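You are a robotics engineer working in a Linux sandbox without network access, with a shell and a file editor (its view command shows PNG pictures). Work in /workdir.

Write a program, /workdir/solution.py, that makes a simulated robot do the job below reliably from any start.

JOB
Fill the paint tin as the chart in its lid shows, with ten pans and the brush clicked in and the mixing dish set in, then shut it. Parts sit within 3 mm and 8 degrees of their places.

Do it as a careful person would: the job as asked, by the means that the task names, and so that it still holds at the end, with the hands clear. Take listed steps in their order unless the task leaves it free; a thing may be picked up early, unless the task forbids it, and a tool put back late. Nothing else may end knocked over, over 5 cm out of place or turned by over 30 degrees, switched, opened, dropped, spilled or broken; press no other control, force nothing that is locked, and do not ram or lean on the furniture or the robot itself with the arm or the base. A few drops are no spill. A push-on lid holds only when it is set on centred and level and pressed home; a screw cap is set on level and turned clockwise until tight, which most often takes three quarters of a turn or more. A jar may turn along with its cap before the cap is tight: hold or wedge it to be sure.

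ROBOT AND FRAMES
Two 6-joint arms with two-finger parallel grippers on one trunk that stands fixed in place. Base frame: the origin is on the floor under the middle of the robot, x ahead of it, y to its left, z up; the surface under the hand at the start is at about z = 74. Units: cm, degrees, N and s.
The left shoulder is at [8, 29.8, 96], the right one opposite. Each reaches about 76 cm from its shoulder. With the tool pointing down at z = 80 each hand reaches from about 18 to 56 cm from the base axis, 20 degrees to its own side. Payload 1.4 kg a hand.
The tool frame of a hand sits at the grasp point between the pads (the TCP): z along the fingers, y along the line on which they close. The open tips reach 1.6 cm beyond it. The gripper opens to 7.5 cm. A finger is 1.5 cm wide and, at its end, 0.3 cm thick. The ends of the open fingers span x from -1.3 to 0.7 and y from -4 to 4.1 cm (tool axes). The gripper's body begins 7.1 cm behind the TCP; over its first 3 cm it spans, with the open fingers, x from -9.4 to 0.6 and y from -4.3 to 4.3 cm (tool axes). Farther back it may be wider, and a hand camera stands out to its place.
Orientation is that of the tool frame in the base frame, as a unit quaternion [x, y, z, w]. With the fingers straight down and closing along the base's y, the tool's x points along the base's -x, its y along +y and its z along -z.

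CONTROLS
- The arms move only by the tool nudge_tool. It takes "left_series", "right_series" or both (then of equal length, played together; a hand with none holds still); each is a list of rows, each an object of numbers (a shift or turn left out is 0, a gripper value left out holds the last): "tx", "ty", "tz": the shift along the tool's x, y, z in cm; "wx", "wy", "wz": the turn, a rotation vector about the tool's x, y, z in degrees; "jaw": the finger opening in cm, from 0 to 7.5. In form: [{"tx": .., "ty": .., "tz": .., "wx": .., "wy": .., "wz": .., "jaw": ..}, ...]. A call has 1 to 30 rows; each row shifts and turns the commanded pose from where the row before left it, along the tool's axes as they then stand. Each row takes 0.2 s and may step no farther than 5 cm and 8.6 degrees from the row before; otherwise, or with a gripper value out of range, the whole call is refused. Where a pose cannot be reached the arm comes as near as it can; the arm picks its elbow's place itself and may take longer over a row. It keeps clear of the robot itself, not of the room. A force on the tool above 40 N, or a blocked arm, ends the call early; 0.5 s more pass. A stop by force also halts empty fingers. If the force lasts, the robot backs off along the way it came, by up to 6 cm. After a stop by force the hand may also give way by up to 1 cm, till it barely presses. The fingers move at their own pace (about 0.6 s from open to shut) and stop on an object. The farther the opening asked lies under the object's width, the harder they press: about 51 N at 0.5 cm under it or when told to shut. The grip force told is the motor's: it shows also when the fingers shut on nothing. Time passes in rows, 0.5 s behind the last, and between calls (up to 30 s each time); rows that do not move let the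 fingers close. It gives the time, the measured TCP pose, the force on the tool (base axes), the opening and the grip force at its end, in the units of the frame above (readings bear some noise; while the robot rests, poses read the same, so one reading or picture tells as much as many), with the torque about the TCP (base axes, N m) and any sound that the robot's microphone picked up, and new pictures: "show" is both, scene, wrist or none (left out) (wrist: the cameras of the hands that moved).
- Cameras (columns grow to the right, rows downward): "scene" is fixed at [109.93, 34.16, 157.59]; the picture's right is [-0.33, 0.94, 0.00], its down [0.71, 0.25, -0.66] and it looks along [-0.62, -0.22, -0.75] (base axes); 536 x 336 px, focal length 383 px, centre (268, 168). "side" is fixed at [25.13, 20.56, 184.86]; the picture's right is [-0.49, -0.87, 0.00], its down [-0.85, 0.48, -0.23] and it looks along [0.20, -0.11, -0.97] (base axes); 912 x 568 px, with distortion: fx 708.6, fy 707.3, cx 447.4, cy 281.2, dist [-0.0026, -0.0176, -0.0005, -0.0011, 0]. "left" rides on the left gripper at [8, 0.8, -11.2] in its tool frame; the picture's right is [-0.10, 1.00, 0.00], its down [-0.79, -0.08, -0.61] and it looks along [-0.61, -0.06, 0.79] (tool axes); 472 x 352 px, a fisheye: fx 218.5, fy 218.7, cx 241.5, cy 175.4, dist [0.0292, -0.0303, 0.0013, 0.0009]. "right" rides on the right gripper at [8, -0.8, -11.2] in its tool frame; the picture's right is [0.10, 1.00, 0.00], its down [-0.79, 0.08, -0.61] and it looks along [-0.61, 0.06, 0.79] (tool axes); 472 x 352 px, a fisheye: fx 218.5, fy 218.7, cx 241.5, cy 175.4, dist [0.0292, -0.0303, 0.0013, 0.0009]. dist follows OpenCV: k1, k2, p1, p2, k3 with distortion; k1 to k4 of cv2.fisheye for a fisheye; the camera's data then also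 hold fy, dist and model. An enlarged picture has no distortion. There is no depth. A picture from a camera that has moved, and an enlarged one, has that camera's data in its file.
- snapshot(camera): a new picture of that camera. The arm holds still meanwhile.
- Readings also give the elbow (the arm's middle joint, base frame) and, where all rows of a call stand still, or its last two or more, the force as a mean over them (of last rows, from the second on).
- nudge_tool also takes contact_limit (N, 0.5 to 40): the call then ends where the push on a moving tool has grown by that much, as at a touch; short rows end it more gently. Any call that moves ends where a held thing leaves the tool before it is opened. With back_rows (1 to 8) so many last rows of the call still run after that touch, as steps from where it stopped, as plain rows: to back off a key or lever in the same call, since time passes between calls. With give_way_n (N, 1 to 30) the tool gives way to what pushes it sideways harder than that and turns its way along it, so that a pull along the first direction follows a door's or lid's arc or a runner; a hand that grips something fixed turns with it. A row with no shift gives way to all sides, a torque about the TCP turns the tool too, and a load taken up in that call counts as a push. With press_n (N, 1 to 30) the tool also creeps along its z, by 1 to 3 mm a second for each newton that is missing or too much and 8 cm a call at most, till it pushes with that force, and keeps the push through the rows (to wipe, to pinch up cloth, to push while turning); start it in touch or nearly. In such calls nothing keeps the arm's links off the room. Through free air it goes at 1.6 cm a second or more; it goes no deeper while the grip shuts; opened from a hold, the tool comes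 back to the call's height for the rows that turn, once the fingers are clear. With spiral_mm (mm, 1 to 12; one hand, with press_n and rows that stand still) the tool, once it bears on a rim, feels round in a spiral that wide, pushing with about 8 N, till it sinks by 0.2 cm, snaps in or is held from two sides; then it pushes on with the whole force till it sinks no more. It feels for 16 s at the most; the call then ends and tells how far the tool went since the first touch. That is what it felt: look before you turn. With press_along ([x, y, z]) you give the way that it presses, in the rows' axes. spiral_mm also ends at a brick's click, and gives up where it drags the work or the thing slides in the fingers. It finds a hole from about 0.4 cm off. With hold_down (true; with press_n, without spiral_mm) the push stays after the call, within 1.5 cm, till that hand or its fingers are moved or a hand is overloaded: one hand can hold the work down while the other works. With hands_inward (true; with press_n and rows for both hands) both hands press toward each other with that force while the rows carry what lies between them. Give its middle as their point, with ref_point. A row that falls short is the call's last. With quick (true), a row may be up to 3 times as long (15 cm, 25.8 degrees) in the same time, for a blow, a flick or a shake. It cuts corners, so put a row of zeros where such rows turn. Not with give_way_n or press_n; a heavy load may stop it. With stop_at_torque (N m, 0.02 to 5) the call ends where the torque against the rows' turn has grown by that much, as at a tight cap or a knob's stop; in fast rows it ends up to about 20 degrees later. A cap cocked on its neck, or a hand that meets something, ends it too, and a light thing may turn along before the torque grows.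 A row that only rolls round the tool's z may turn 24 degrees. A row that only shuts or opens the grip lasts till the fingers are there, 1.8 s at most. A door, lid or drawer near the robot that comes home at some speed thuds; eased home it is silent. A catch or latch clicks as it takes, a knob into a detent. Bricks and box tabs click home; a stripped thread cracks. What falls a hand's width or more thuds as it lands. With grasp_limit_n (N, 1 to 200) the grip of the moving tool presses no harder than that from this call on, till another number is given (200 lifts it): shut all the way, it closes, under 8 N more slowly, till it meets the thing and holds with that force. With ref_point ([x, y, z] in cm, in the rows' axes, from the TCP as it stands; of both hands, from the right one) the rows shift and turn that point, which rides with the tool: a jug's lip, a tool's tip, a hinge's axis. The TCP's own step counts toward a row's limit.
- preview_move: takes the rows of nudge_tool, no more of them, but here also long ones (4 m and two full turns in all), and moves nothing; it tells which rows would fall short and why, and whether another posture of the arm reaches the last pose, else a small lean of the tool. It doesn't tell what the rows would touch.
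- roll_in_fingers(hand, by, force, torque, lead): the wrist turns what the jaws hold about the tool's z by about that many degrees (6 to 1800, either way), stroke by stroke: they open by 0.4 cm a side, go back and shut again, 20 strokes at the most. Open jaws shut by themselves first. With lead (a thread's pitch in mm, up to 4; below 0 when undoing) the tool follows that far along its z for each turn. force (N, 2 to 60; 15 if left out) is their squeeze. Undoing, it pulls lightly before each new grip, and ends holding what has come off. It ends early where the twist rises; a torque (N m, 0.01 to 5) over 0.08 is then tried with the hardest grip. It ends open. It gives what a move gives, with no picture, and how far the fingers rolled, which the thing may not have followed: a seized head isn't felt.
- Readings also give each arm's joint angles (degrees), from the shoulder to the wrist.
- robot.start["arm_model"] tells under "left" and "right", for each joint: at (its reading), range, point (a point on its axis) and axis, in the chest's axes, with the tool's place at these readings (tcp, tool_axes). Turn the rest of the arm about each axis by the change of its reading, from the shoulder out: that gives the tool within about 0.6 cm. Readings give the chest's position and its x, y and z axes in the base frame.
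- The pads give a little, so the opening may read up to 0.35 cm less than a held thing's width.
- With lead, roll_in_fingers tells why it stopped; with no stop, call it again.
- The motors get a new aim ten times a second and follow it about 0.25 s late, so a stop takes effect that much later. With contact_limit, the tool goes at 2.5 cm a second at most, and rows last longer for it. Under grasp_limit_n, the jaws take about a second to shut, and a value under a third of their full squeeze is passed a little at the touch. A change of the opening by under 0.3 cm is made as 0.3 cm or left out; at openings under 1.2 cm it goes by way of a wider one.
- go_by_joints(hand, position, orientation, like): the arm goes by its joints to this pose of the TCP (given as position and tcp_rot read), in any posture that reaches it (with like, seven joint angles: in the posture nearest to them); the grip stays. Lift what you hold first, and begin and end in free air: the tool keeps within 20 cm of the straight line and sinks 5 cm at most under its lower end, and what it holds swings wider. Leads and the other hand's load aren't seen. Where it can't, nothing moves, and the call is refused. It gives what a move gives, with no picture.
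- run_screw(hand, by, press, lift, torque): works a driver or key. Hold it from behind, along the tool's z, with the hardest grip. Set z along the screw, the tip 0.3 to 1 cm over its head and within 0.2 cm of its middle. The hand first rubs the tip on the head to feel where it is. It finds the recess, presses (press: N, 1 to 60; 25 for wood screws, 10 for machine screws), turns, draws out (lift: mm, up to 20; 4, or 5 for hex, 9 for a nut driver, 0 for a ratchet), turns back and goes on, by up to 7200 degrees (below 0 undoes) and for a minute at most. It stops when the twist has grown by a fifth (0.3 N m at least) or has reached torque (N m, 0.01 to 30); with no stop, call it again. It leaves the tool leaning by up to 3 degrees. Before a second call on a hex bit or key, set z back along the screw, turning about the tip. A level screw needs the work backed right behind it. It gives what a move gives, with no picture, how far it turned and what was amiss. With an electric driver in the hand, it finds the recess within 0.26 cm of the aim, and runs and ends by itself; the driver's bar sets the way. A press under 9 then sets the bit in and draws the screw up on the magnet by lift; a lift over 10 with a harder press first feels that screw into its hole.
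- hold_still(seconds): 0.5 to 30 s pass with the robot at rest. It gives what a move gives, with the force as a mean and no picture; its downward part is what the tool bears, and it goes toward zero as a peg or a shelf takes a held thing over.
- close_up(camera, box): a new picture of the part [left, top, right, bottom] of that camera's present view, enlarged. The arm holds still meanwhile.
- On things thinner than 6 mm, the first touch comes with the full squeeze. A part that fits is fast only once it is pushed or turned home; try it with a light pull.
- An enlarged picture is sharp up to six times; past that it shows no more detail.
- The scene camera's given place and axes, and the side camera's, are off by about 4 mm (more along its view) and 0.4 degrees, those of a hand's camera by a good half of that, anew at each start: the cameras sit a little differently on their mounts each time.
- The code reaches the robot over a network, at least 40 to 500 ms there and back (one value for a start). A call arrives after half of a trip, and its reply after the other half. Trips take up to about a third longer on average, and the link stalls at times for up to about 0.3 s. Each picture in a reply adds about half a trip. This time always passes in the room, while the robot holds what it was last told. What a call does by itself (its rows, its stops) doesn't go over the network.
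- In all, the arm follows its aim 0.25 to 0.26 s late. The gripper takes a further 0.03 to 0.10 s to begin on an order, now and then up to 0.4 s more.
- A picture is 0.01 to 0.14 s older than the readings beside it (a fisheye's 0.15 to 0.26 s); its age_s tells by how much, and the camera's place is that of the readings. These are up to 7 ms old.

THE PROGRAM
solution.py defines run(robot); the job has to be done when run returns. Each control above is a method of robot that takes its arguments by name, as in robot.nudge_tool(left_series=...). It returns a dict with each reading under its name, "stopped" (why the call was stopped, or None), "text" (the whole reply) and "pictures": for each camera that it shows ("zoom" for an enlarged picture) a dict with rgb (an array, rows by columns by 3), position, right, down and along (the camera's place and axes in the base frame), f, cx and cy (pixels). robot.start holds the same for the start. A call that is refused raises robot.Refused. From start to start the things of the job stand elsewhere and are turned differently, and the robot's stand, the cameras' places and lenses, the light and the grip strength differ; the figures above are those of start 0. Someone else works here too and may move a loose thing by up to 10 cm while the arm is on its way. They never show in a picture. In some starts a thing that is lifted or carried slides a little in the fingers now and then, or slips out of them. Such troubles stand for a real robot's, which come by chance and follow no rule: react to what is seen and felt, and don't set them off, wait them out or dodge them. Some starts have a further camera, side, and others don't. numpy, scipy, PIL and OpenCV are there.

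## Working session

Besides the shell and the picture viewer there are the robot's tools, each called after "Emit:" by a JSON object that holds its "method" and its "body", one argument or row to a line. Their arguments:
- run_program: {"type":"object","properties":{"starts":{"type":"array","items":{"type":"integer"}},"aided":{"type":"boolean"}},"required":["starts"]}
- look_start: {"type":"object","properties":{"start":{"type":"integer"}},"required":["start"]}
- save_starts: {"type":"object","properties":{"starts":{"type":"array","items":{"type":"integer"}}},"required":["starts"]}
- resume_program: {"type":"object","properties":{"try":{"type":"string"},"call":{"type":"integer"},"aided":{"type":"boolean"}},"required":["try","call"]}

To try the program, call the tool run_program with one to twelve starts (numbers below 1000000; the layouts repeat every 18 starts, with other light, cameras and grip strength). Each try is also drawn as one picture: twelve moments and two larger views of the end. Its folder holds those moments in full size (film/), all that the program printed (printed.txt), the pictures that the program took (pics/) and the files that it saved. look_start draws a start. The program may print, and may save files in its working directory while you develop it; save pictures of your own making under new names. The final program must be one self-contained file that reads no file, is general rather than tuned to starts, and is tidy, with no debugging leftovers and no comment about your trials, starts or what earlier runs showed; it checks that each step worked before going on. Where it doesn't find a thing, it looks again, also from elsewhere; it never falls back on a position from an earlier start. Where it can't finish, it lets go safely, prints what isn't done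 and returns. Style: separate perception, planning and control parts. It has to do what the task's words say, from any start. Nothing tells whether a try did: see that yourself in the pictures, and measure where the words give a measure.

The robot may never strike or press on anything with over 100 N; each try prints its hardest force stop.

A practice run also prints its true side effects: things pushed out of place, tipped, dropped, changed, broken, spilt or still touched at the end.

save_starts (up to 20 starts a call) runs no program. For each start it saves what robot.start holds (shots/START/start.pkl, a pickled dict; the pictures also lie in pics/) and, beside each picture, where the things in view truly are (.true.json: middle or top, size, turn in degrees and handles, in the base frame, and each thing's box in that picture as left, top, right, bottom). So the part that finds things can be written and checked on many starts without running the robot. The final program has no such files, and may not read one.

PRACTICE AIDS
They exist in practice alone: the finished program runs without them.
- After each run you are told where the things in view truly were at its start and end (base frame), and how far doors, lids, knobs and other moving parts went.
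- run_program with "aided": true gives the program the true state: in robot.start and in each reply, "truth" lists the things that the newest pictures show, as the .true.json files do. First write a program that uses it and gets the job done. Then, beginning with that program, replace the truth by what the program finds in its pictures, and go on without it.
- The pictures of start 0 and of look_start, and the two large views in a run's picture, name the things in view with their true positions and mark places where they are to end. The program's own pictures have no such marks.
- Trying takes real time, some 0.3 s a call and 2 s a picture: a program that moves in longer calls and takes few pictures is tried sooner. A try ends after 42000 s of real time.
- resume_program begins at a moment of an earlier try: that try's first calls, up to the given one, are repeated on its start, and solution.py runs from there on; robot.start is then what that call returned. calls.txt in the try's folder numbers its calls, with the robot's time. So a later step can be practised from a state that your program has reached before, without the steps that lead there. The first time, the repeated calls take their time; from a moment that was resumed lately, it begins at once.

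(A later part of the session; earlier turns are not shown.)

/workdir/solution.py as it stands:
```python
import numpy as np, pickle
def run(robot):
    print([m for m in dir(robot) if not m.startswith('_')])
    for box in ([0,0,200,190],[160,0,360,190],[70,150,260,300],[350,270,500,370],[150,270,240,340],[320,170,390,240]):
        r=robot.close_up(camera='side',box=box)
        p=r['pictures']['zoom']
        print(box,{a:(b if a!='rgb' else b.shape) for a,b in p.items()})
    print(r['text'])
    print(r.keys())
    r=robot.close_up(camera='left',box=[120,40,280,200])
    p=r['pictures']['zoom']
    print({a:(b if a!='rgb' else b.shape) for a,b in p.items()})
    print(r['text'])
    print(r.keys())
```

View /workdir/runs/002_start0/pics/001_zoom.png

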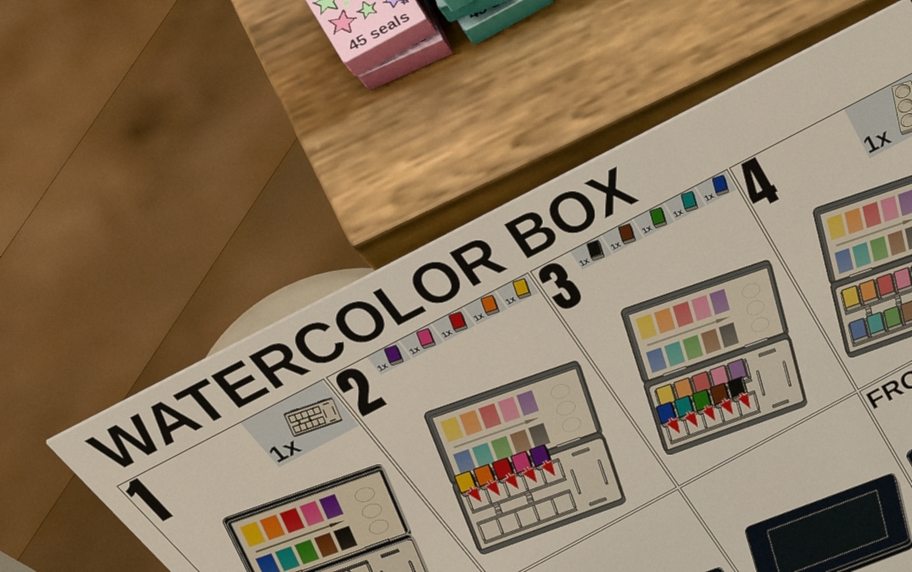

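View /workdir/runs/002_start0/pics/002_zoom.png

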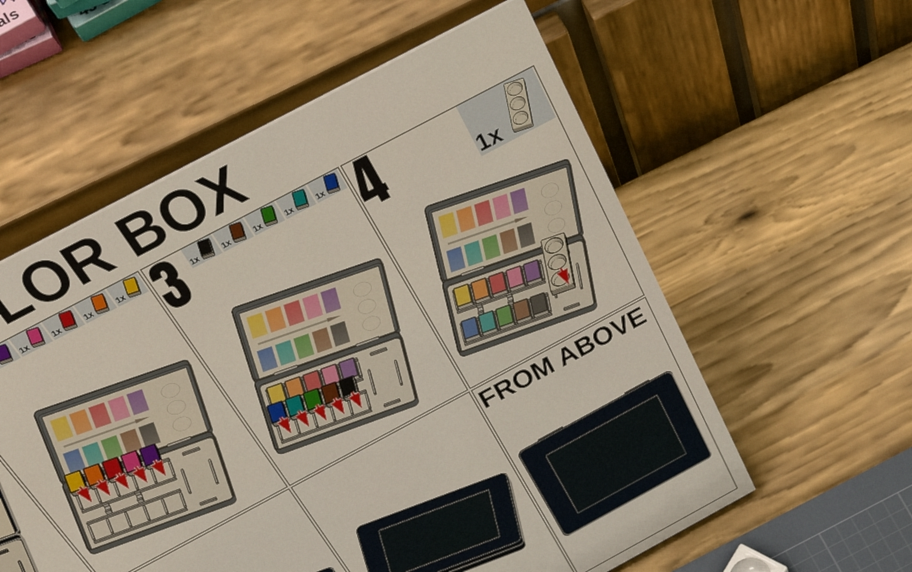

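View /workdir/runs/002_start0/pics/004_zoom.png

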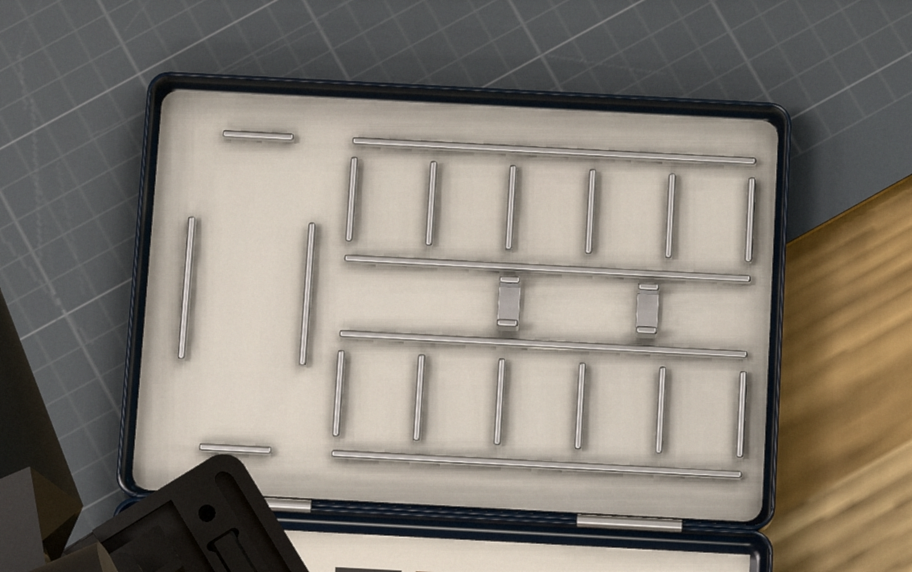

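View /workdir/runs/002_start0/pics/005_zoom.png

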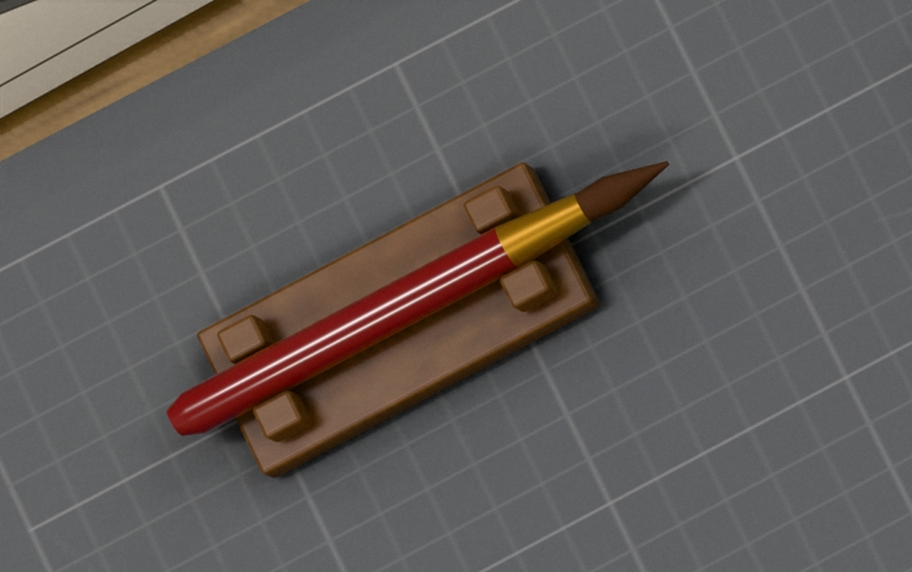

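View /workdir/runs/002_start0/pics/007_zoom.png

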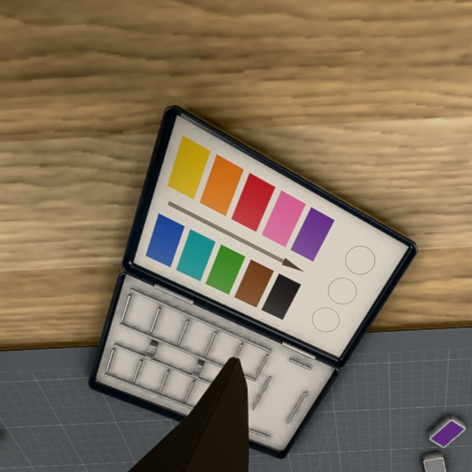

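```bash
cd /workdir && mkdir -p src && cat > src/x0.py <<'E'
import numpy as np, pickle, time, os, sys
from scipy.spatial.transform import Rotation as Rot
np.set_printoptions(precision=2, suppress=True, linewidth=200)
def T(R=None,p=None):
    M=np.eye(4)
    if R is not None: M[:3,:3]=R
    if p is not None: M[:3,3]=p
    return M
def rv(v): return Rot.from_rotvec(np.array(v,float),degrees=True).as_matrix()
def logr(R): return Rot.from_matrix(R).as_rotvec(degrees=True)
DOWN=np.diag([-1.,1,-1])
def down(yaw=0,tilt=0): return rv([0,0,yaw])@rv([0,-tilt,0])@DOWN
def meas(r,h): return T(Rot.from_quat(r[h+'_tcp_rot']).as_matrix(),r[h+'_position'])
def rows_to(A,B,step=3.0,ang=7.0,jaw=None,n=None):
    d=B[:3,3]-A[:3,3]; w=logr(A[:3,:3].T@B[:3,:3])
    n=n or max(1,int(np.ceil(max(np.linalg.norm(d)/step,np.linalg.norm(w)/ang))))
    rows=[];R=A[:3,:3]
    for i in range(n):
        t=R.T@d/n
        row=dict(tx=t[0],ty=t[1],tz=t[2],wx=w[0]/n,wy=w[1]/n,wz=w[2]/n)
        row={k:float(v) for k,v in row.items()}
        if jaw is not None: row['jaw']=jaw
        rows.append(row); R=R@rv(w/n)
    return rows
LOG=[]
class A:
    def __init__(s,robot,h): s.robot=robot;s.h=h;s.r=robot.start;s.cmd=meas(s.r,h)
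    def go(s,B,step=3.0,jaw=None,n=None,still=0,tag='',**k):
        rows=rows_to(s.cmd,B,step,jaw=jaw,n=n)+[{'tx':0.0}]*still
        while rows:
            s.r=s.robot.nudge_tool(**{s.h+'_series':rows[:30]},**k); rows=rows[30:]
        s.cmd=B.copy(); s.rep(tag); return s.r
    def rep(s,tag=''):
        M=meas(s.r,s.h)
        print(tag,f"t={s.r['clock']}",'cmd',s.cmd[:3,3],'err',M[:3,3]-s.cmd[:3,3],logr(M[:3,:3]@s.cmd[:3,:3].T),'F',s.r[s.h+'_contact_force'],'w',s.r[s.h+'_grip_width'],s.r['stopped'] or '')
    def shot(s,box=None,tag=''):
        r=s.robot.close_up(camera=s.h,box=box) if box else s.robot.snapshot(camera=s.h)
        p=list(r['pictures'].values())[0]
        LOG.append(dict(tag=tag,pic=p,read={k:v for k,v in s.r.items() if k!='pictures'},cmd=s.cmd.copy(),truth=r.get('truth')))
        return p
def dump(): pickle.dump(LOG,open('log.pkl','wb'))
E
cat src/x0.py > solution.py; cat >> solution.py <<'E'
def run(robot):
    print(os.getcwd(), os.listdir('.'), os.path.exists('/workdir/src'))
    a=A(robot,'left')
    a.go(T(down(0),[40,18,88]),tag='a')
    print(a.r['text'])
    for i in range(3):
        a.go(a.cmd,tag='still')
    a.shot(tag='full')
    a.shot([140,60,340,260],tag='z')
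    a.go(T(down(-32),[43,14,80]),jaw=3.0,tag='b')
    a.shot(tag='full')
    a.shot([140,60,340,260],tag='z')
    a.shot([190,110,290,210],tag='z')
    for d in ([.1,0,0],)*8+([-.1,0,0],)*12+([0,.1,0],)*8+([0,-.1,0],)*12+([0,0,.1],)*8+([0,0,-.1],)*12:
        B=a.cmd.copy();B[:3,3]+=d
        a.go(B,tag='s')
    print(robot.preview_move(left_series=[dict(tx=-30.)])['text'])
    dump()
E
```

```text
(no output)
```

Emit:
{"method": "run_program", "body": {
  "starts": [0]
}}

```text
start 0: the program ran to its end; ended at 65 s after 71 calls; force stops 0; side effects: none; picture: runs/003_start0/film.png
truly, at the start (base frame, cm): paint tin middle [43.9, 14.4, 75.4], turned 58.0 degrees; mixing dish middle [66.7, 15.8, 75.3], turned 33.0 degrees; yellow paint pan middle [64.1, 32.8, 75.3], turned -132.0 degrees; orange paint pan middle [58.9, -4.4, 75.3], turned -87.0 degrees; red paint pan middle [46.6, 38.3, 75.3], turned 85.0 degrees; pink paint pan middle [42.0, -15.2, 75.3], turned -122.0 degrees; purple paint pan middle [51.5, 34.2, 75.3], turned 50.0 degrees; blue paint pan middle [49.7, -8.4, 75.3], turned 43.0 degrees; teal paint pan middle [53.6, -26.2, 75.3], turned 0.0 degrees; green paint pan middle [69.0, 25.7, 75.3], turned -161.0 degrees; brown paint pan middle [66.6, 1.7, 75.3], turned -122.0 degrees; black paint pan middle [50.1, 48.4, 75.3], turned 55.0 degrees; pocket brush middle [64.2, 45.2, 75.8], turned -90.0 degrees; paint tin lid middle [33.9, 20.7, 75.4], turned to 180.0 degrees (shut 0.0, open 180.0); white paint pan middle [48.6, -19.8, 75.3], turned -91.0 degrees; grey paint pan middle [56.1, 33.3, 75.3], turned -80.0 degrees
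truly, at the end (base frame, cm): paint tin middle [43.9, 14.4, 75.4], turned 58.0 degrees; mixing dish middle [66.7, 15.8, 75.3], turned 33.0 degrees; yellow paint pan middle [64.1, 32.8, 75.3], turned -132.0 degrees; orange paint pan middle [58.9, -4.4, 75.3], turned -87.0 degrees; red paint pan middle [46.6, 38.3, 75.3], turned 85.0 degrees; pink paint pan middle [42.0, -15.2, 75.3], turned -122.0 degrees; purple paint pan middle [51.5, 34.2, 75.3], turned 50.0 degrees; blue paint pan middle [49.7, -8.4, 75.3], turned 43.0 degrees; teal paint pan middle [53.6, -26.2, 75.3], turned 0.0 degrees; green paint pan middle [69.0, 25.7, 75.3], turned -161.0 degrees; brown paint pan middle [66.6, 1.7, 75.3], turned -122.0 degrees; black paint pan middle [50.1, 48.4, 75.3], turned 55.0 degrees; pocket brush middle [64.2, 45.2, 75.8], turned -90.0 degrees; paint tin lid middle [33.9, 20.7, 75.4], turned to 180.0 degrees (shut 0.0, open 180.0); grey work mat middle [56.0, 10.0, 74.4], turned -90.0 degrees; grey paint pan middle [56.1, 33.3, 75.3], turned -80.0 degrees
truly, parts that move: paint tin lid turns from 0 (shut) to 180 (open) degrees: 180 at the start, 180 to 180 on the way, 180 at the end
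=43.9 cmd [42.6 13.8 80. ] err [-0.42  0.55 -0.71] [0.49 1.29 0.06] F [-1.8, 1.6, -1.3] w 3.03 
s t=44.8 cmd [42.6 13.7 80. ] err [-0.38  0.54 -0.66] [ 0.49  1.29 -0.05] F [-2.0, 1.1, -1.7] w 3.03 
s t=45.8 cmd [42.6 13.6 80. ] err [-0.38  0.61 -0.64] [ 0.49  1.29 -0.05] F [-2.1, 1.6, -1.3] w 3.03 
s t=46.7 cmd [42.6 13.6 80.1] err [-0.38  0.6  -0.74] [ 0.49  1.29 -0.05] F [-1.6, 1.9, -1.1] w 3.03 
s t=47.6 cmd [42.6 13.6 80.2] err [-0.31  0.56 -0.79] [ 0.43  1.07 -0.05] F [-1.6, 1.9, -0.6] w 3.03 
s t=48.6 cmd [42.6 13.6 80.3] err [-0.27  0.53 -0.81] [ 0.35  1.21 -0.05] F [-1.4, 1.0, -0.4] w 3.03 
s t=49.5 cmd [42.6 13.6 80.4] err [-0.28  0.53 -0.9 ] [ 0.35  1.21 -0.05] F [-1.1, 1.0, -1.2] w 3.03 
s t=50.4 cmd [42.6 13.6 80.5] err [-0.3   0.54 -0.92] [ 0.35  1.21 -0.05] F [-1.3, 1.8, -2.0] w 3.03 
s t=51.4 cmd [42.6 13.6 80.6] err [-0.3   0.53 -0.91] [ 0.49  1.29 -0.05] F [-1.5, 0.1, -1.9] w 3.03 
s t=52.3 cmd [42.6 13.6 80.7] err [-0.33  0.53 -0.99] [ 0.52  1.4  -0.05] F [-0.2, 1.4, -1.6] w 3.03 
s t=53.2 cmd [42.6 13.6 80.8] err [-0.37  0.57 -1.08] [ 0.52  1.4  -0.05] F [-0.4, 1.1, -0.6] w 3.03 
s t=54.2 cmd [42.6 13.6 80.7] err [-0.28  0.51 -0.93] [ 0.49  1.29 -0.05] F [-1.2, 1.6, -1.3] w 3.03 
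s t=55.1 cmd [42.6 13.6 80.6] err [-0.25  0.49 -0.83] [ 0.49  1.29 -0.05] F [-0.4, 1.1, -1.6] w 3.03 
s t=56.0 cmd [42.6 13.6 80.5] err [-0.24  0.48 -0.72] [ 0.49  1.29 -0.05] F [-1.6, 1.6, -0.4] w 3.03 
s t=57.0 cmd [42.6 13.6 80.4] err [-0.23  0.45 -0.6 ] [ 0.35  1.21 -0.16] F [1.8, 0.0, -0.5] w 3.03 
s t=57.9 cmd [42.6 13.6 80.3] err [-0.23  0.44 -0.5 ] [ 0.35  1.21 -0.16] F [0.4, 0.0, 0.1] w 3.03 
s t=58.9 cmd [42.6 13.6 80.2] err [-0.22  0.43 -0.4 ] [ 0.43  1.07 -0.16] F [0.2, 0.1, -1.0] w 3.03 
s t=59.8 cmd [42.6 13.6 80.1] err [-0.21  0.42 -0.31] [ 0.43  1.07 -0.16] F [1.7, -0.7, -0.9] w 3.03 
s t=60.8 cmd [42.6 13.6 80. ] err [-0.14  0.38 -0.22] [ 0.39  0.96 -0.16] F [1.0, 0.8, -0.7] w 3.03 
s t=61.7 cmd [42.6 13.6 79.9] err [-0.12  0.36 -0.13] [ 0.25  0.88 -0.16] F [-0.1, 1.2, 0.5] w 3.03 
s t=62.6 cmd [42.6 13.6 79.8] err [-0.05  0.34 -0.03] [ 0.19  0.66 -0.05] F [1.8, 0.7, -0.1] w 3.03 
s t=63.5 cmd [42.6 13.6 79.7] err [-0.04  0.32  0.07] [ 0.19  0.66 -0.05] F [0.7, 0.2, 0.0] w 3.03 
s t=64.5 cmd [42.6 13.6 79.6] err [0.02 0.27 0.13] [ 0.05  0.58 -0.16] F [0.4, 1.5, 0.5] w 3.03 
left hand would fall short: row 1 (row 1: the arm can't take that pose from this posture; short by 21.5 cm and 0.0 degrees; no clear posture reaches the last pose from here)
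```

```bash
cd /workdir && head -66 runs/003_start0/printed.txt | cut -c1-150; ls runs/003_start0 runs/003_start0/pics
```

```text
/workdir/runs/003_start0 ['.link', 'solution.py', 'printed.txt', 'pics'] True
a t=2.1 cmd [40. 18. 88.] err [-0.46  0.37  0.12] [ 0.11  0.57 -0.69] F [-4.6, 1.5, -0.3] w 7.5 
clock: 2.1
left_position: [39.54, 18.37, 88.12]
left_tcp_rot: [0.006, 1.0, 0.001, -0.005]
left_contact_force: [-4.6, 1.5, -0.3]
left_moment: [0.03, 0.08, -0.07]
left_grip_width: 7.5
left_gripper_force: 0.2
left_joint angles: [17.1, 30.9, 0.0, 87.9, 61.7, 89.9, 16.4]
left_elbow: [20.9, 25.41, 118.6]
right_position: [30.61, -37.83, 95.66]
right_tcp_rot: [0.005, 1.0, -0.003, -0.01]
right_contact_force: [-0.2, -0.5, -0.7]
right_moment: [0.01, -0.01, -0.02]
right_grip_width: 7.5
right_gripper_force: 0.0
right_joint angles: [-14.9, 7.4, 0.0, 102.2, 71.4, 90.7, -14.3]
right_elbow: [11.2, -31.39, 122.21]
left joints allow a turn about the tool's z of: [140.0, -100.0]
chest position: [0.02, 0.0, 95.98]
chest axes: [[1.0, 0.0, 0.0], [0.0, 1.0, 0.0], [0.0, 0.0, 1.0]]
still t=3.0 cmd [40. 18. 88.] err [-0.41  0.33  0.13] [ 0.11  0.46 -0.46] F [-3.9, 1.4, 0.3] w 7.5 
still t=3.9 cmd [40. 18. 88.] err [-0.41  0.34  0.11] [ 0.11  0.34 -0.46] F [-4.5, 1.8, -1.8] w 7.5 
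still t=4.9 cmd [40. 18. 88.] err [-0.4   0.33  0.12] [ 0.11  0.34 -0.46] F [-4.2, 1.0, -0.1] w 7.5 
b t=7.2 cmd [43. 14. 80.] err [-0.65  0.34  0.37] [0.25 0.88 2.09] F [-5.7, 2.8, -0.1] w 3.03 
s t=9.2 cmd [43.1 14.  80. ] err [-0.36  0.25  0.47] [0.06 0.22 1.15] F [-4.9, 3.3, 1.2] w 3.03 
s t=10.2 cmd [43.2 14.  80. ] err [-0.21  0.13  0.57] [-0.14 -0.08  1.04] F [-6.0, 2.4, 0.3] w 3.03 
s t=11.1 cmd [43.3 14.  80. ] err [-0.22  0.13  0.53] [-0.14 -0.08  0.9 ] F [-6.3, 2.2, 0.7] w 3.03 
s t=12.0 cmd [43.4 14.  80. ] err [-0.13  0.07  0.56] [-0.24 -0.41  0.79] F [-6.2, 3.0, 1.6] w 3.03 
s t=13.0 cmd [43.5 14.  80. ] err [-0.11  0.01  0.47] [-0.24 -0.41  0.79] F [-6.5, 2.8, 0.2] w 3.03 
s t=13.9 cmd [43.6 14.  80. ] err [ 0.05 -0.06  0.44] [-0.44 -0.71  0.79] F [-5.7, 3.6, 1.3] w 3.03 
s t=14.9 cmd [43.7 14.  80. ] err [-0.   -0.07  0.43] [-0.44 -0.71  0.68] F [-6.4, 2.4, 0.1] w 3.03 
s t=15.8 cmd [43.8 14.  80. ] err [ 0.01 -0.06  0.45] [-0.44 -0.71  0.68] F [-6.6, 2.3, 1.1] w 3.03 
s t=16.8 cmd [43.7 14.  80. ] err [ 0.09 -0.1   0.45] [-0.44 -0.71  0.68] F [-4.9, 1.3, -0.3] w 3.03 
s t=17.7 cmd [43.6 14.  80. ] err [ 0.17 -0.13  0.46] [-0.44 -0.71  0.68] F [-2.7, 0.6, 0.3] w 3.03 
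s t=18.6 cmd [43.5 14.  80. ] err [ 0.27 -0.13  0.46] [-0.44 -0.71  0.68] F [-2.4, 1.0, 0.8] w 3.03 
s t=19.5 cmd [43.4 14.  80. ] err [ 0.36 -0.15  0.46] [-0.44 -0.71  0.68] F [-0.5, -0.1, 0.9] w 3.03 
s t=20.4 cmd [43.3 14.  80. ] err [ 0.38 -0.1   0.42] [-0.41 -0.6   0.57] F [1.6, -1.0, 0.8] w 3.03 
s t=21.4 cmd [43.2 14.  80. ] err [ 0.45 -0.12  0.41] [-0.41 -0.6   0.53] F [1.6, -0.8, 0.0] w 3.03 
s t=22.3 cmd [43.1 14.  80. ] err [ 0.31 -0.02  0.22] [-0.14 -0.08  0.53] F [2.8, -0.2, 0.7] w 3.03 
s t=23.3 cmd [43. 14. 80.] err [0.15 0.09 0.08] [0.06 0.22 0.53] F [2.4, -0.5, 0.4] w 3.03 
s t=24.2 cmd [42.9 14.  80. ] err [ 0.14  0.12 -0.03] [0.13 0.44 0.42] F [4.0, -1.4, -0.1] w 3.03 
s t=25.1 cmd [42.8 14.  80. ] err [ 0.2   0.12 -0.08] [0.13 0.44 0.42] F [4.0, -1.5, 0.3] w 3.03 
s t=26.1 cmd [42.7 14.  80. ] err [-0.03  0.28 -0.32] [0.25 0.88 0.53] F [4.8, -1.0, -0.6] w 3.03 
s t=27.0 cmd [42.6 14.  80. ] err [ 0.03  0.28 -0.42] [0.25 0.88 0.53] F [4.9, -1.7, -0.1] w 3.03 
s t=27.9 cmd [42.6 14.1 80. ] err [ 0.03  0.18 -0.42] [0.25 0.88 0.53] F [5.4, -2.3, -0.2] w 3.03 
s t=28.9 cmd [42.6 14.2 80. ] err [-0.07  0.15 -0.49] [0.43 1.07 0.53] F [5.6, -2.2, -0.5] w 3.03 
s t=29.8 cmd [42.6 14.3 80. ] err [-0.11  0.1  -0.52] [0.43 1.07 0.53] F [5.2, -2.6, -1.3] w 3.03 
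s t=30.8 cmd [42.6 14.4 80. ] err [-0.08  0.03 -0.51] [0.43 1.07 0.57] F [5.0, -2.8, -0.1] w 3.03 
s t=31.7 cmd [42.6 14.5 80. ] err [-0.21 -0.01 -0.62] [0.49 1.29 0.57] F [5.8, -2.0, -1.1] w 3.03 
s t=32.7 cmd [42.6 14.6 80. ] err [-0.2  -0.06 -0.62] [0.49 1.29 0.68] F [4.5, -2.3, -1.4] w 3.03 
s t=33.6 cmd [42.6 14.7 80. ] err [-0.22 -0.08 -0.67] [0.52 1.4  0.57] F [5.1, -2.6, -1.0] w 3.03 
s t=34.6 cmd [42.6 14.8 80. ] err [-0.33 -0.12 -0.79] [0.52 1.4  0.57] F [4.8, -3.0, -1.1] w 3.03 
s t=35.5 cmd [42.6 14.7 80. ] err [-0.33 -0.03 -0.8 ] [0.52 1.4  0.53] F [2.6, -1.8, -1.0] w 3.03 
s t=36.5 cmd [42.6 14.6 80. ] err [-0.32  0.03 -0.78] [0.52 1.4  0.53] F [3.3, -0.3, -1.8] w 3.03 
s t=37.4 cmd [42.6 14.5 80. ] err [-0.34  0.09 -0.77] [0.52 1.4  0.42] F [4.3, -0.7, -0.8] w 3.03 
s t=38.3 cmd [42.6 14.4 80. ] err [-0.38  0.15 -0.76] [0.52 1.4  0.42] F [2.4, -1.1, -0.8] w 3.03 
s t=39.2 cmd [42.6 14.3 80. ] err [-0.38  0.24 -0.75] [0.52 1.4  0.42] F [1.9, -0.8, -1.2] w 3.03 
s t=40.2 cmd [42.6 14.2 80. ] err [-0.4   0.3  -0.75] [0.52 1.4  0.31] F [0.9, 0.4, -0.4] w 3.03 
s t=41.1 cmd [42.6 14.1 80. ] err [-0.4   0.38 -0.75] [0.52 1.4  0.31] F [1.1, 0.0, -0.8] w 3.03 
s t=42.0 cmd [42.6 14.  80. ] err [-0.4   0.46 -0.74] [0.52 1.4  0.31] F [-1.5, 0.2, -0.7] w 3.03 
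s t=43.0 cmd [42.6 13.9 80. ] err [-0.4   0.55 -0.74] [0.52 1.4  0.31] F [-2.0, 2.2, -1.9] w 3.03 
s t=43.9 cmd [42.6 13.8 80. ] err [-0.42  0.55 -0.71] [0.49 1.29 0.06] F [-1.8, 1.6, -1.3] w 3.03 
s t=44.8 cmd [42.6 13.7 80. ] err [-0.38  0.54 -0.66] [ 0.49  1.29 -0.05] F [-2.0, 1.1, -1.7] w 3.03 
s t=45.8 cmd [42.6 13.6 80. ] err [-0.38  0.61 -0.64] [ 0.49  1.29 -0.05] F [-2.1, 1.6, -1.3] w 3.03 
runs/003_start0:
calls.txt
film
film.png
log.pkl
pics
printed.txt
solution.py

runs/003_start0/pics:
000_left.json
000_left.png
000_right.json
000_right.png
000_scene.json
000_scene.png
000_side.json
000_side.png
005_left.json
005_left.png
007_zoom.json
007_zoom.png
009_left.json
009_left.png
010_zoom.json
010_zoom.png
011_zoom.json
011_zoom.png
```

```bash
cd /workdir && cat > mont.py <<'E'
import sys,cv2,numpy as np
def mont(ims,cols,out,labels=None):
    h=max(i.shape[0] for i in ims);w=max(i.shape[1] for i in ims)
    rows=(len(ims)+cols-1)//cols
    M=np.zeros((rows*h,cols*w,3),np.uint8)
    for k,i in enumerate(ims):
        i=i.copy()
        if labels: cv2.putText(i,str(labels[k]),(4,16),0,0.55,(0,255,255),2)
        M[k//cols*h:k//cols*h+i.shape[0],k%cols*w:k%cols*w+i.shape[1]]=i
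    cv2.imwrite(out,M)
if __name__=='__main__':
    cols=int(sys.argv[1]);fs=sys.argv[3:]
    mont([cv2.imread(f) for f in fs],cols,sys.argv[2],[f.split('/')[-1][:-4] for f in fs])
E
python3 mont.py 3 v/m.png runs/003_start0/pics/0{05,07,09,10,11}*.png; cat runs/003_start0/pics/0{10,11}*.json
```

```text
{"position": [36.36, 18.98, 91.64], "right": [0.5926, 0.8054, -0.0017], "down": [0.6391, -0.4689, 0.6097], "along": [0.4903, -0.3624, -0.7927], "f": 433.2, "cx": 240.1, "cy": 277.3, "age_s": 0.196}{"position": [36.37, 18.98, 91.64], "right": [0.5928, 0.8053, -0.0017], "down": [0.6389, -0.4689, 0.6099], "along": [0.4904, -0.3626, -0.7926], "f": 986.7, "cx": 243.2, "cy": 310.5, "age_s": 0.171}
```

View /workdir/v/m.png

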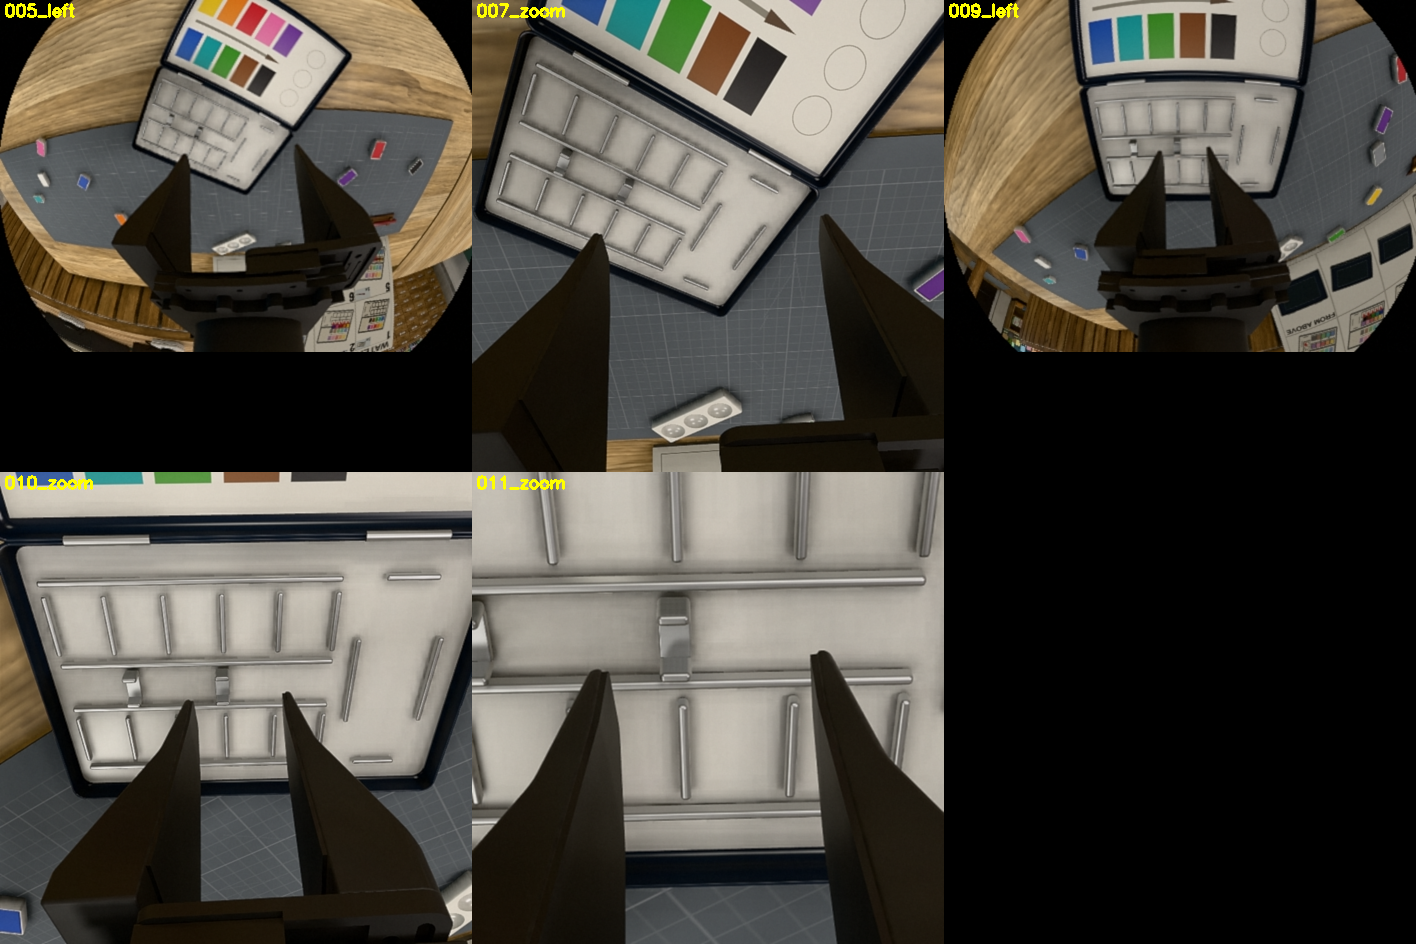

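```bash
cd /workdir && cat src/x0.py > solution.py; cat >> solution.py <<'E'
def run(robot):
    a=A(robot,'left')
    tr={t['name']:t for t in robot.start['truth']}
    def look(target,yaw,tilt,dist,tag,boxes):
        R=down(yaw,tilt)
        al=R@np.array([-0.70,-0.06,0.71]); al/=np.linalg.norm(al)
        al=R@np.array([-0.40,-0.06,0.91]); al/=np.linalg.norm(al)
        cam=np.array(target)-al*dist
        p=cam-R@np.array([8,.8,-11.2])
        B=a.cmd.copy(); B[2,3]=max(B[2,3],86); a.go(B)
        a.go(T(R,[p[0],p[1],max(p[2],86)]))
        a.go(T(R,p),still=3,tag=tag)
        for b in boxes: a.shot(b,tag)
    tin=np.array(tr['paint tin']['centre']); lid=np.array(tr['paint tin lid']['centre'])
    b2=[141,20,341,220]; b3=[171,50,311,190]; b5=[201,80,281,160]
    look(tin,-32,0,20,'tin',[None,b2,b3])
    look(tin,-32,25,17,'tin',[None,b2,b5])
    look(tin,45,0,20,'tin',[None,b2,b5])
    look(tin,45,25,17,'tin',[None,b2,b5])
    look(tin,-100,10,19,'tin',[None,b2,b5])
    look(lid,-100,-10,20,'lid',[None,b2])
    look(lid,-32,-10,20,'lid',[None,b2])
    look(tr['red paint pan']['centre'],0,0,16,'pan',[None,b5])
    look(tr['red paint pan']['centre'],70,30,16,'pan',[None,b5])
    look(tr['black paint pan']['centre'],20,30,16,'pan',[None,b5])
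    look(tr['pocket brush']['centre'],0,30,19,'brush',[None,b3])
    look(tr['mixing dish']['centre'],-20,30,19,'dish',[None,b3])
    dump()
E
```

```text
(no output)
```

Emit:
{"method": "run_program", "body": {
  "starts": [0],
  "aided": true
}}

```text
start 0: the program ran to its end; ended at 76 s after 65 calls; force stops 0; side effects: none; picture: runs/004_start0/film.png
truly, at the start (base frame, cm): paint tin middle [43.9, 14.4, 75.4], turned 58.0 degrees; mixing dish middle [66.7, 15.8, 75.3], turned 33.0 degrees; yellow paint pan middle [64.1, 32.8, 75.3], turned -132.0 degrees; orange paint pan middle [58.9, -4.4, 75.3], turned -87.0 degrees; red paint pan middle [46.6, 38.3, 75.3], turned 85.0 degrees; pink paint pan middle [42.0, -15.2, 75.3], turned -122.0 degrees; purple paint pan middle [51.5, 34.2, 75.3], turned 50.0 degrees; blue paint pan middle [49.7, -8.4, 75.3], turned 43.0 degrees; teal paint pan middle [53.6, -26.2, 75.3], turned 0.0 degrees; green paint pan middle [69.0, 25.7, 75.3], turned -161.0 degrees; brown paint pan middle [66.6, 1.7, 75.3], turned -122.0 degrees; black paint pan middle [50.1, 48.4, 75.3], turned 55.0 degrees; pocket brush middle [64.2, 45.2, 75.8], turned -90.0 degrees; paint tin lid middle [33.9, 20.7, 75.4], turned to 180.0 degrees (shut 0.0, open 180.0); white paint pan middle [48.6, -19.8, 75.3], turned -91.0 degrees; grey paint pan middle [56.1, 33.3, 75.3], turned -80.0 degrees
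truly, at the end (base frame, cm): paint tin middle [43.9, 14.4, 75.4], turned 58.0 degrees; mixing dish middle [66.7, 15.8, 75.3], turned 33.0 degrees; yellow paint pan middle [64.1, 32.8, 75.3], turned -132.0 degrees; orange paint pan middle [58.9, -4.4, 75.3], turned -87.0 degrees; red paint pan middle [46.6, 38.3, 75.3], turned 85.0 degrees; pink paint pan middle [42.0, -15.2, 75.3], turned -122.0 degrees; purple paint pan middle [51.5, 34.2, 75.3], turned 50.0 degrees; blue paint pan middle [49.7, -8.4, 75.3], turned 43.0 degrees; teal paint pan middle [53.6, -26.2, 75.3], turned 0.0 degrees; green paint pan middle [69.0, 25.7, 75.3], turned -161.0 degrees; brown paint pan middle [66.6, 1.7, 75.3], turned -122.0 degrees; black paint pan middle [50.1, 48.4, 75.3], turned 55.0 degrees; pocket brush middle [64.2, 45.2, 75.8], turned -90.0 degrees; grey work mat middle [56.0, 10.0, 74.4], turned -90.0 degrees; grey paint pan middle [56.1, 33.3, 75.3], turned -80.0 degrees; paint box leaflet middle [82.1, 32.1, 87.3], turned -88.0 degrees
truly, parts that move: paint tin lid turns from 0 (shut) to 180 (open) degrees: 180 at the start, 180 to 180 on the way, 180 at the end
 -0.37] F [0.5, 0.8, 1.7] w 7.5 
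 t=25.9 cmd [43.2  14.01 86.  ] err [ 0.01 -0.11 -0.97] [-0.53  0.56 -0.26] F [0.7, 0.7, -3.0] w 7.5 
 t=30.9 cmd [44.36 15.04 86.  ] err [-0.01 -0.08  0.37] [ 0.14 -1.19  2.13] F [-6.1, 1.5, -0.6] w 7.5 
tin t=32.7 cmd [44.36 15.04 81.53] err [ 0.17 -0.13  0.68] [ 0.24 -0.79  0.29] F [0.6, -1.4, 1.4] w 7.5 
 t=34.8 cmd [44.36 15.04 86.  ] err [-0.1  -0.01 -1.12] [0.74 0.23 0.36] F [0.4, -0.5, -1.6] w 7.5 
 t=36.5 cmd [34.09 19.45 86.  ] err [-0.26 -0.08 -0.43] [-0.38  1.93 -0.51] F [3.2, -0.7, -0.4] w 7.5 
lid t=38.2 cmd [34.09 19.45 82.37] err [ 0.22 -0.25  0.4 ] [-1.05 -0.15 -0.29] F [0.4, 0.6, 1.6] w 7.5 
 t=40.0 cmd [34.09 19.45 86.  ] err [ 0.03 -0.09 -0.76] [-0.59  0.54 -0.22] F [0.8, 2.5, -0.8] w 7.5 
 t=42.7 cmd [35.13 20.41 86.  ] err [0.06 0.12 0.14] [ 0.33 -1.09 -2.26] F [-5.3, 1.5, 0.2] w 7.5 
lid t=44.4 cmd [35.13 20.41 82.37] err [ 0.26 -0.15  0.49] [ 0.22 -0.97 -1.04] F [0.4, -0.9, 1.7] w 7.5 
 t=46.3 cmd [35.13 20.41 86.  ] err [-0.06 -0.01 -0.95] [ 0.57  0.24 -1.04] F [0.7, 0.4, -3.0] w 7.5 
 t=48.6 cmd [48.17 38.46 86.  ] err [0.26 0.22 0.41] [ 1.15 -1.37 -0.92] F [-6.5, -0.9, -0.1] w 7.5 
pan t=50.5 cmd [48.17 38.46 78.72] err [0.25 0.19 0.83] [ 0.8  -0.8  -0.69] F [0.2, -0.1, 2.0] w 7.5 
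 t=52.5 cmd [48.17 38.46 86.  ] err [-0.    0.16 -1.29] [ 0.57  0.34 -0.57] F [1.0, -0.6, -0.8] w 7.5 
 t=55.4 cmd [46.33 38.03 86.  ] err [-0.41 -0.15 -0.88] [-1.34  2.26 -1.66] F [4.9, -0.2, 0.1] w 7.5 
pan t=57.3 cmd [46.33 38.03 79.05] err [0.18 0.04 0.59] [-0.72 -0.61 -0.27] F [1.5, 1.5, 2.0] w 7.5 
 t=59.3 cmd [46.33 38.03 86.  ] err [ 0.17  0.02 -0.86] [-0.69 -0.45 -0.23] F [-0.3, 0.9, -2.2] w 7.5 
 t=61.6 cmd [49.72 48.44 86.  ] err [-0.31 -0.01  0.33] [ 0.39 -0.22  2.79] F [-4.7, -2.8, 0.8] w 7.5 
pan t=63.5 cmd [49.72 48.44 79.05] err [ 0.08 -0.02  0.8 ] [ 0.3  -0.36  0.94] F [0.4, 0.2, 1.3] w 7.5 
 t=65.5 cmd [49.72 48.44 86.  ] err [ 0.21  0.04 -0.92] [ 0.43 -0.48  0.98] F [0.3, -0.3, -1.1] w 7.5 
 t=67.2 cmd [61.44 45.54 86.  ] err [0.41 0.55 1.08] [ 1.02 -2.52  1.94] F [-8.5, -3.2, -1.2] w 7.5 
brush t=69.0 cmd [61.44 45.54 81.32] err [-0.16  0.37  0.93] [ 0.45 -0.38  1.43] F [0.7, 1.0, 1.1] w 7.5 
 t=70.8 cmd [61.44 45.54 86.  ] err [ 0.01  0.41 -1.24] [ 0.23 -0.02  1.37] F [-2.2, -0.1, -1.5] w 7.5 
 t=73.5 cmd [64.22 17.07 86.  ] err [ 0.44 -0.15  0.98] [-0.84 -1.96 -0.89] F [-8.7, 1.9, -1.1] w 7.5 
dish t=75.2 cmd [64.22 17.07 80.82] err [ 0.02 -0.11  1.16] [-0.45 -0.68 -0.6 ] F [-0.7, 0.6, 2.1] w 7.5
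```

```bash
cd /workdir && python3 -c "
import pickle,cv2
from mont import mont
L=pickle.load(open('runs/004_start0/log.pkl','rb'))
Z=[(i,l) for i,l in enumerate(L) if 'dist' not in l['pic']]
mont([l['pic']['rgb'][:,:,::-1] for i,l in Z[:12]],4,'v/m.png',[i for i,l in Z[:12]])
mont([l['pic']['rgb'][:,:,::-1] for i,l in Z[12:]],3,'v/m2.png',[i for i,l in Z[12:]])
"
```

```text
(no output)
```

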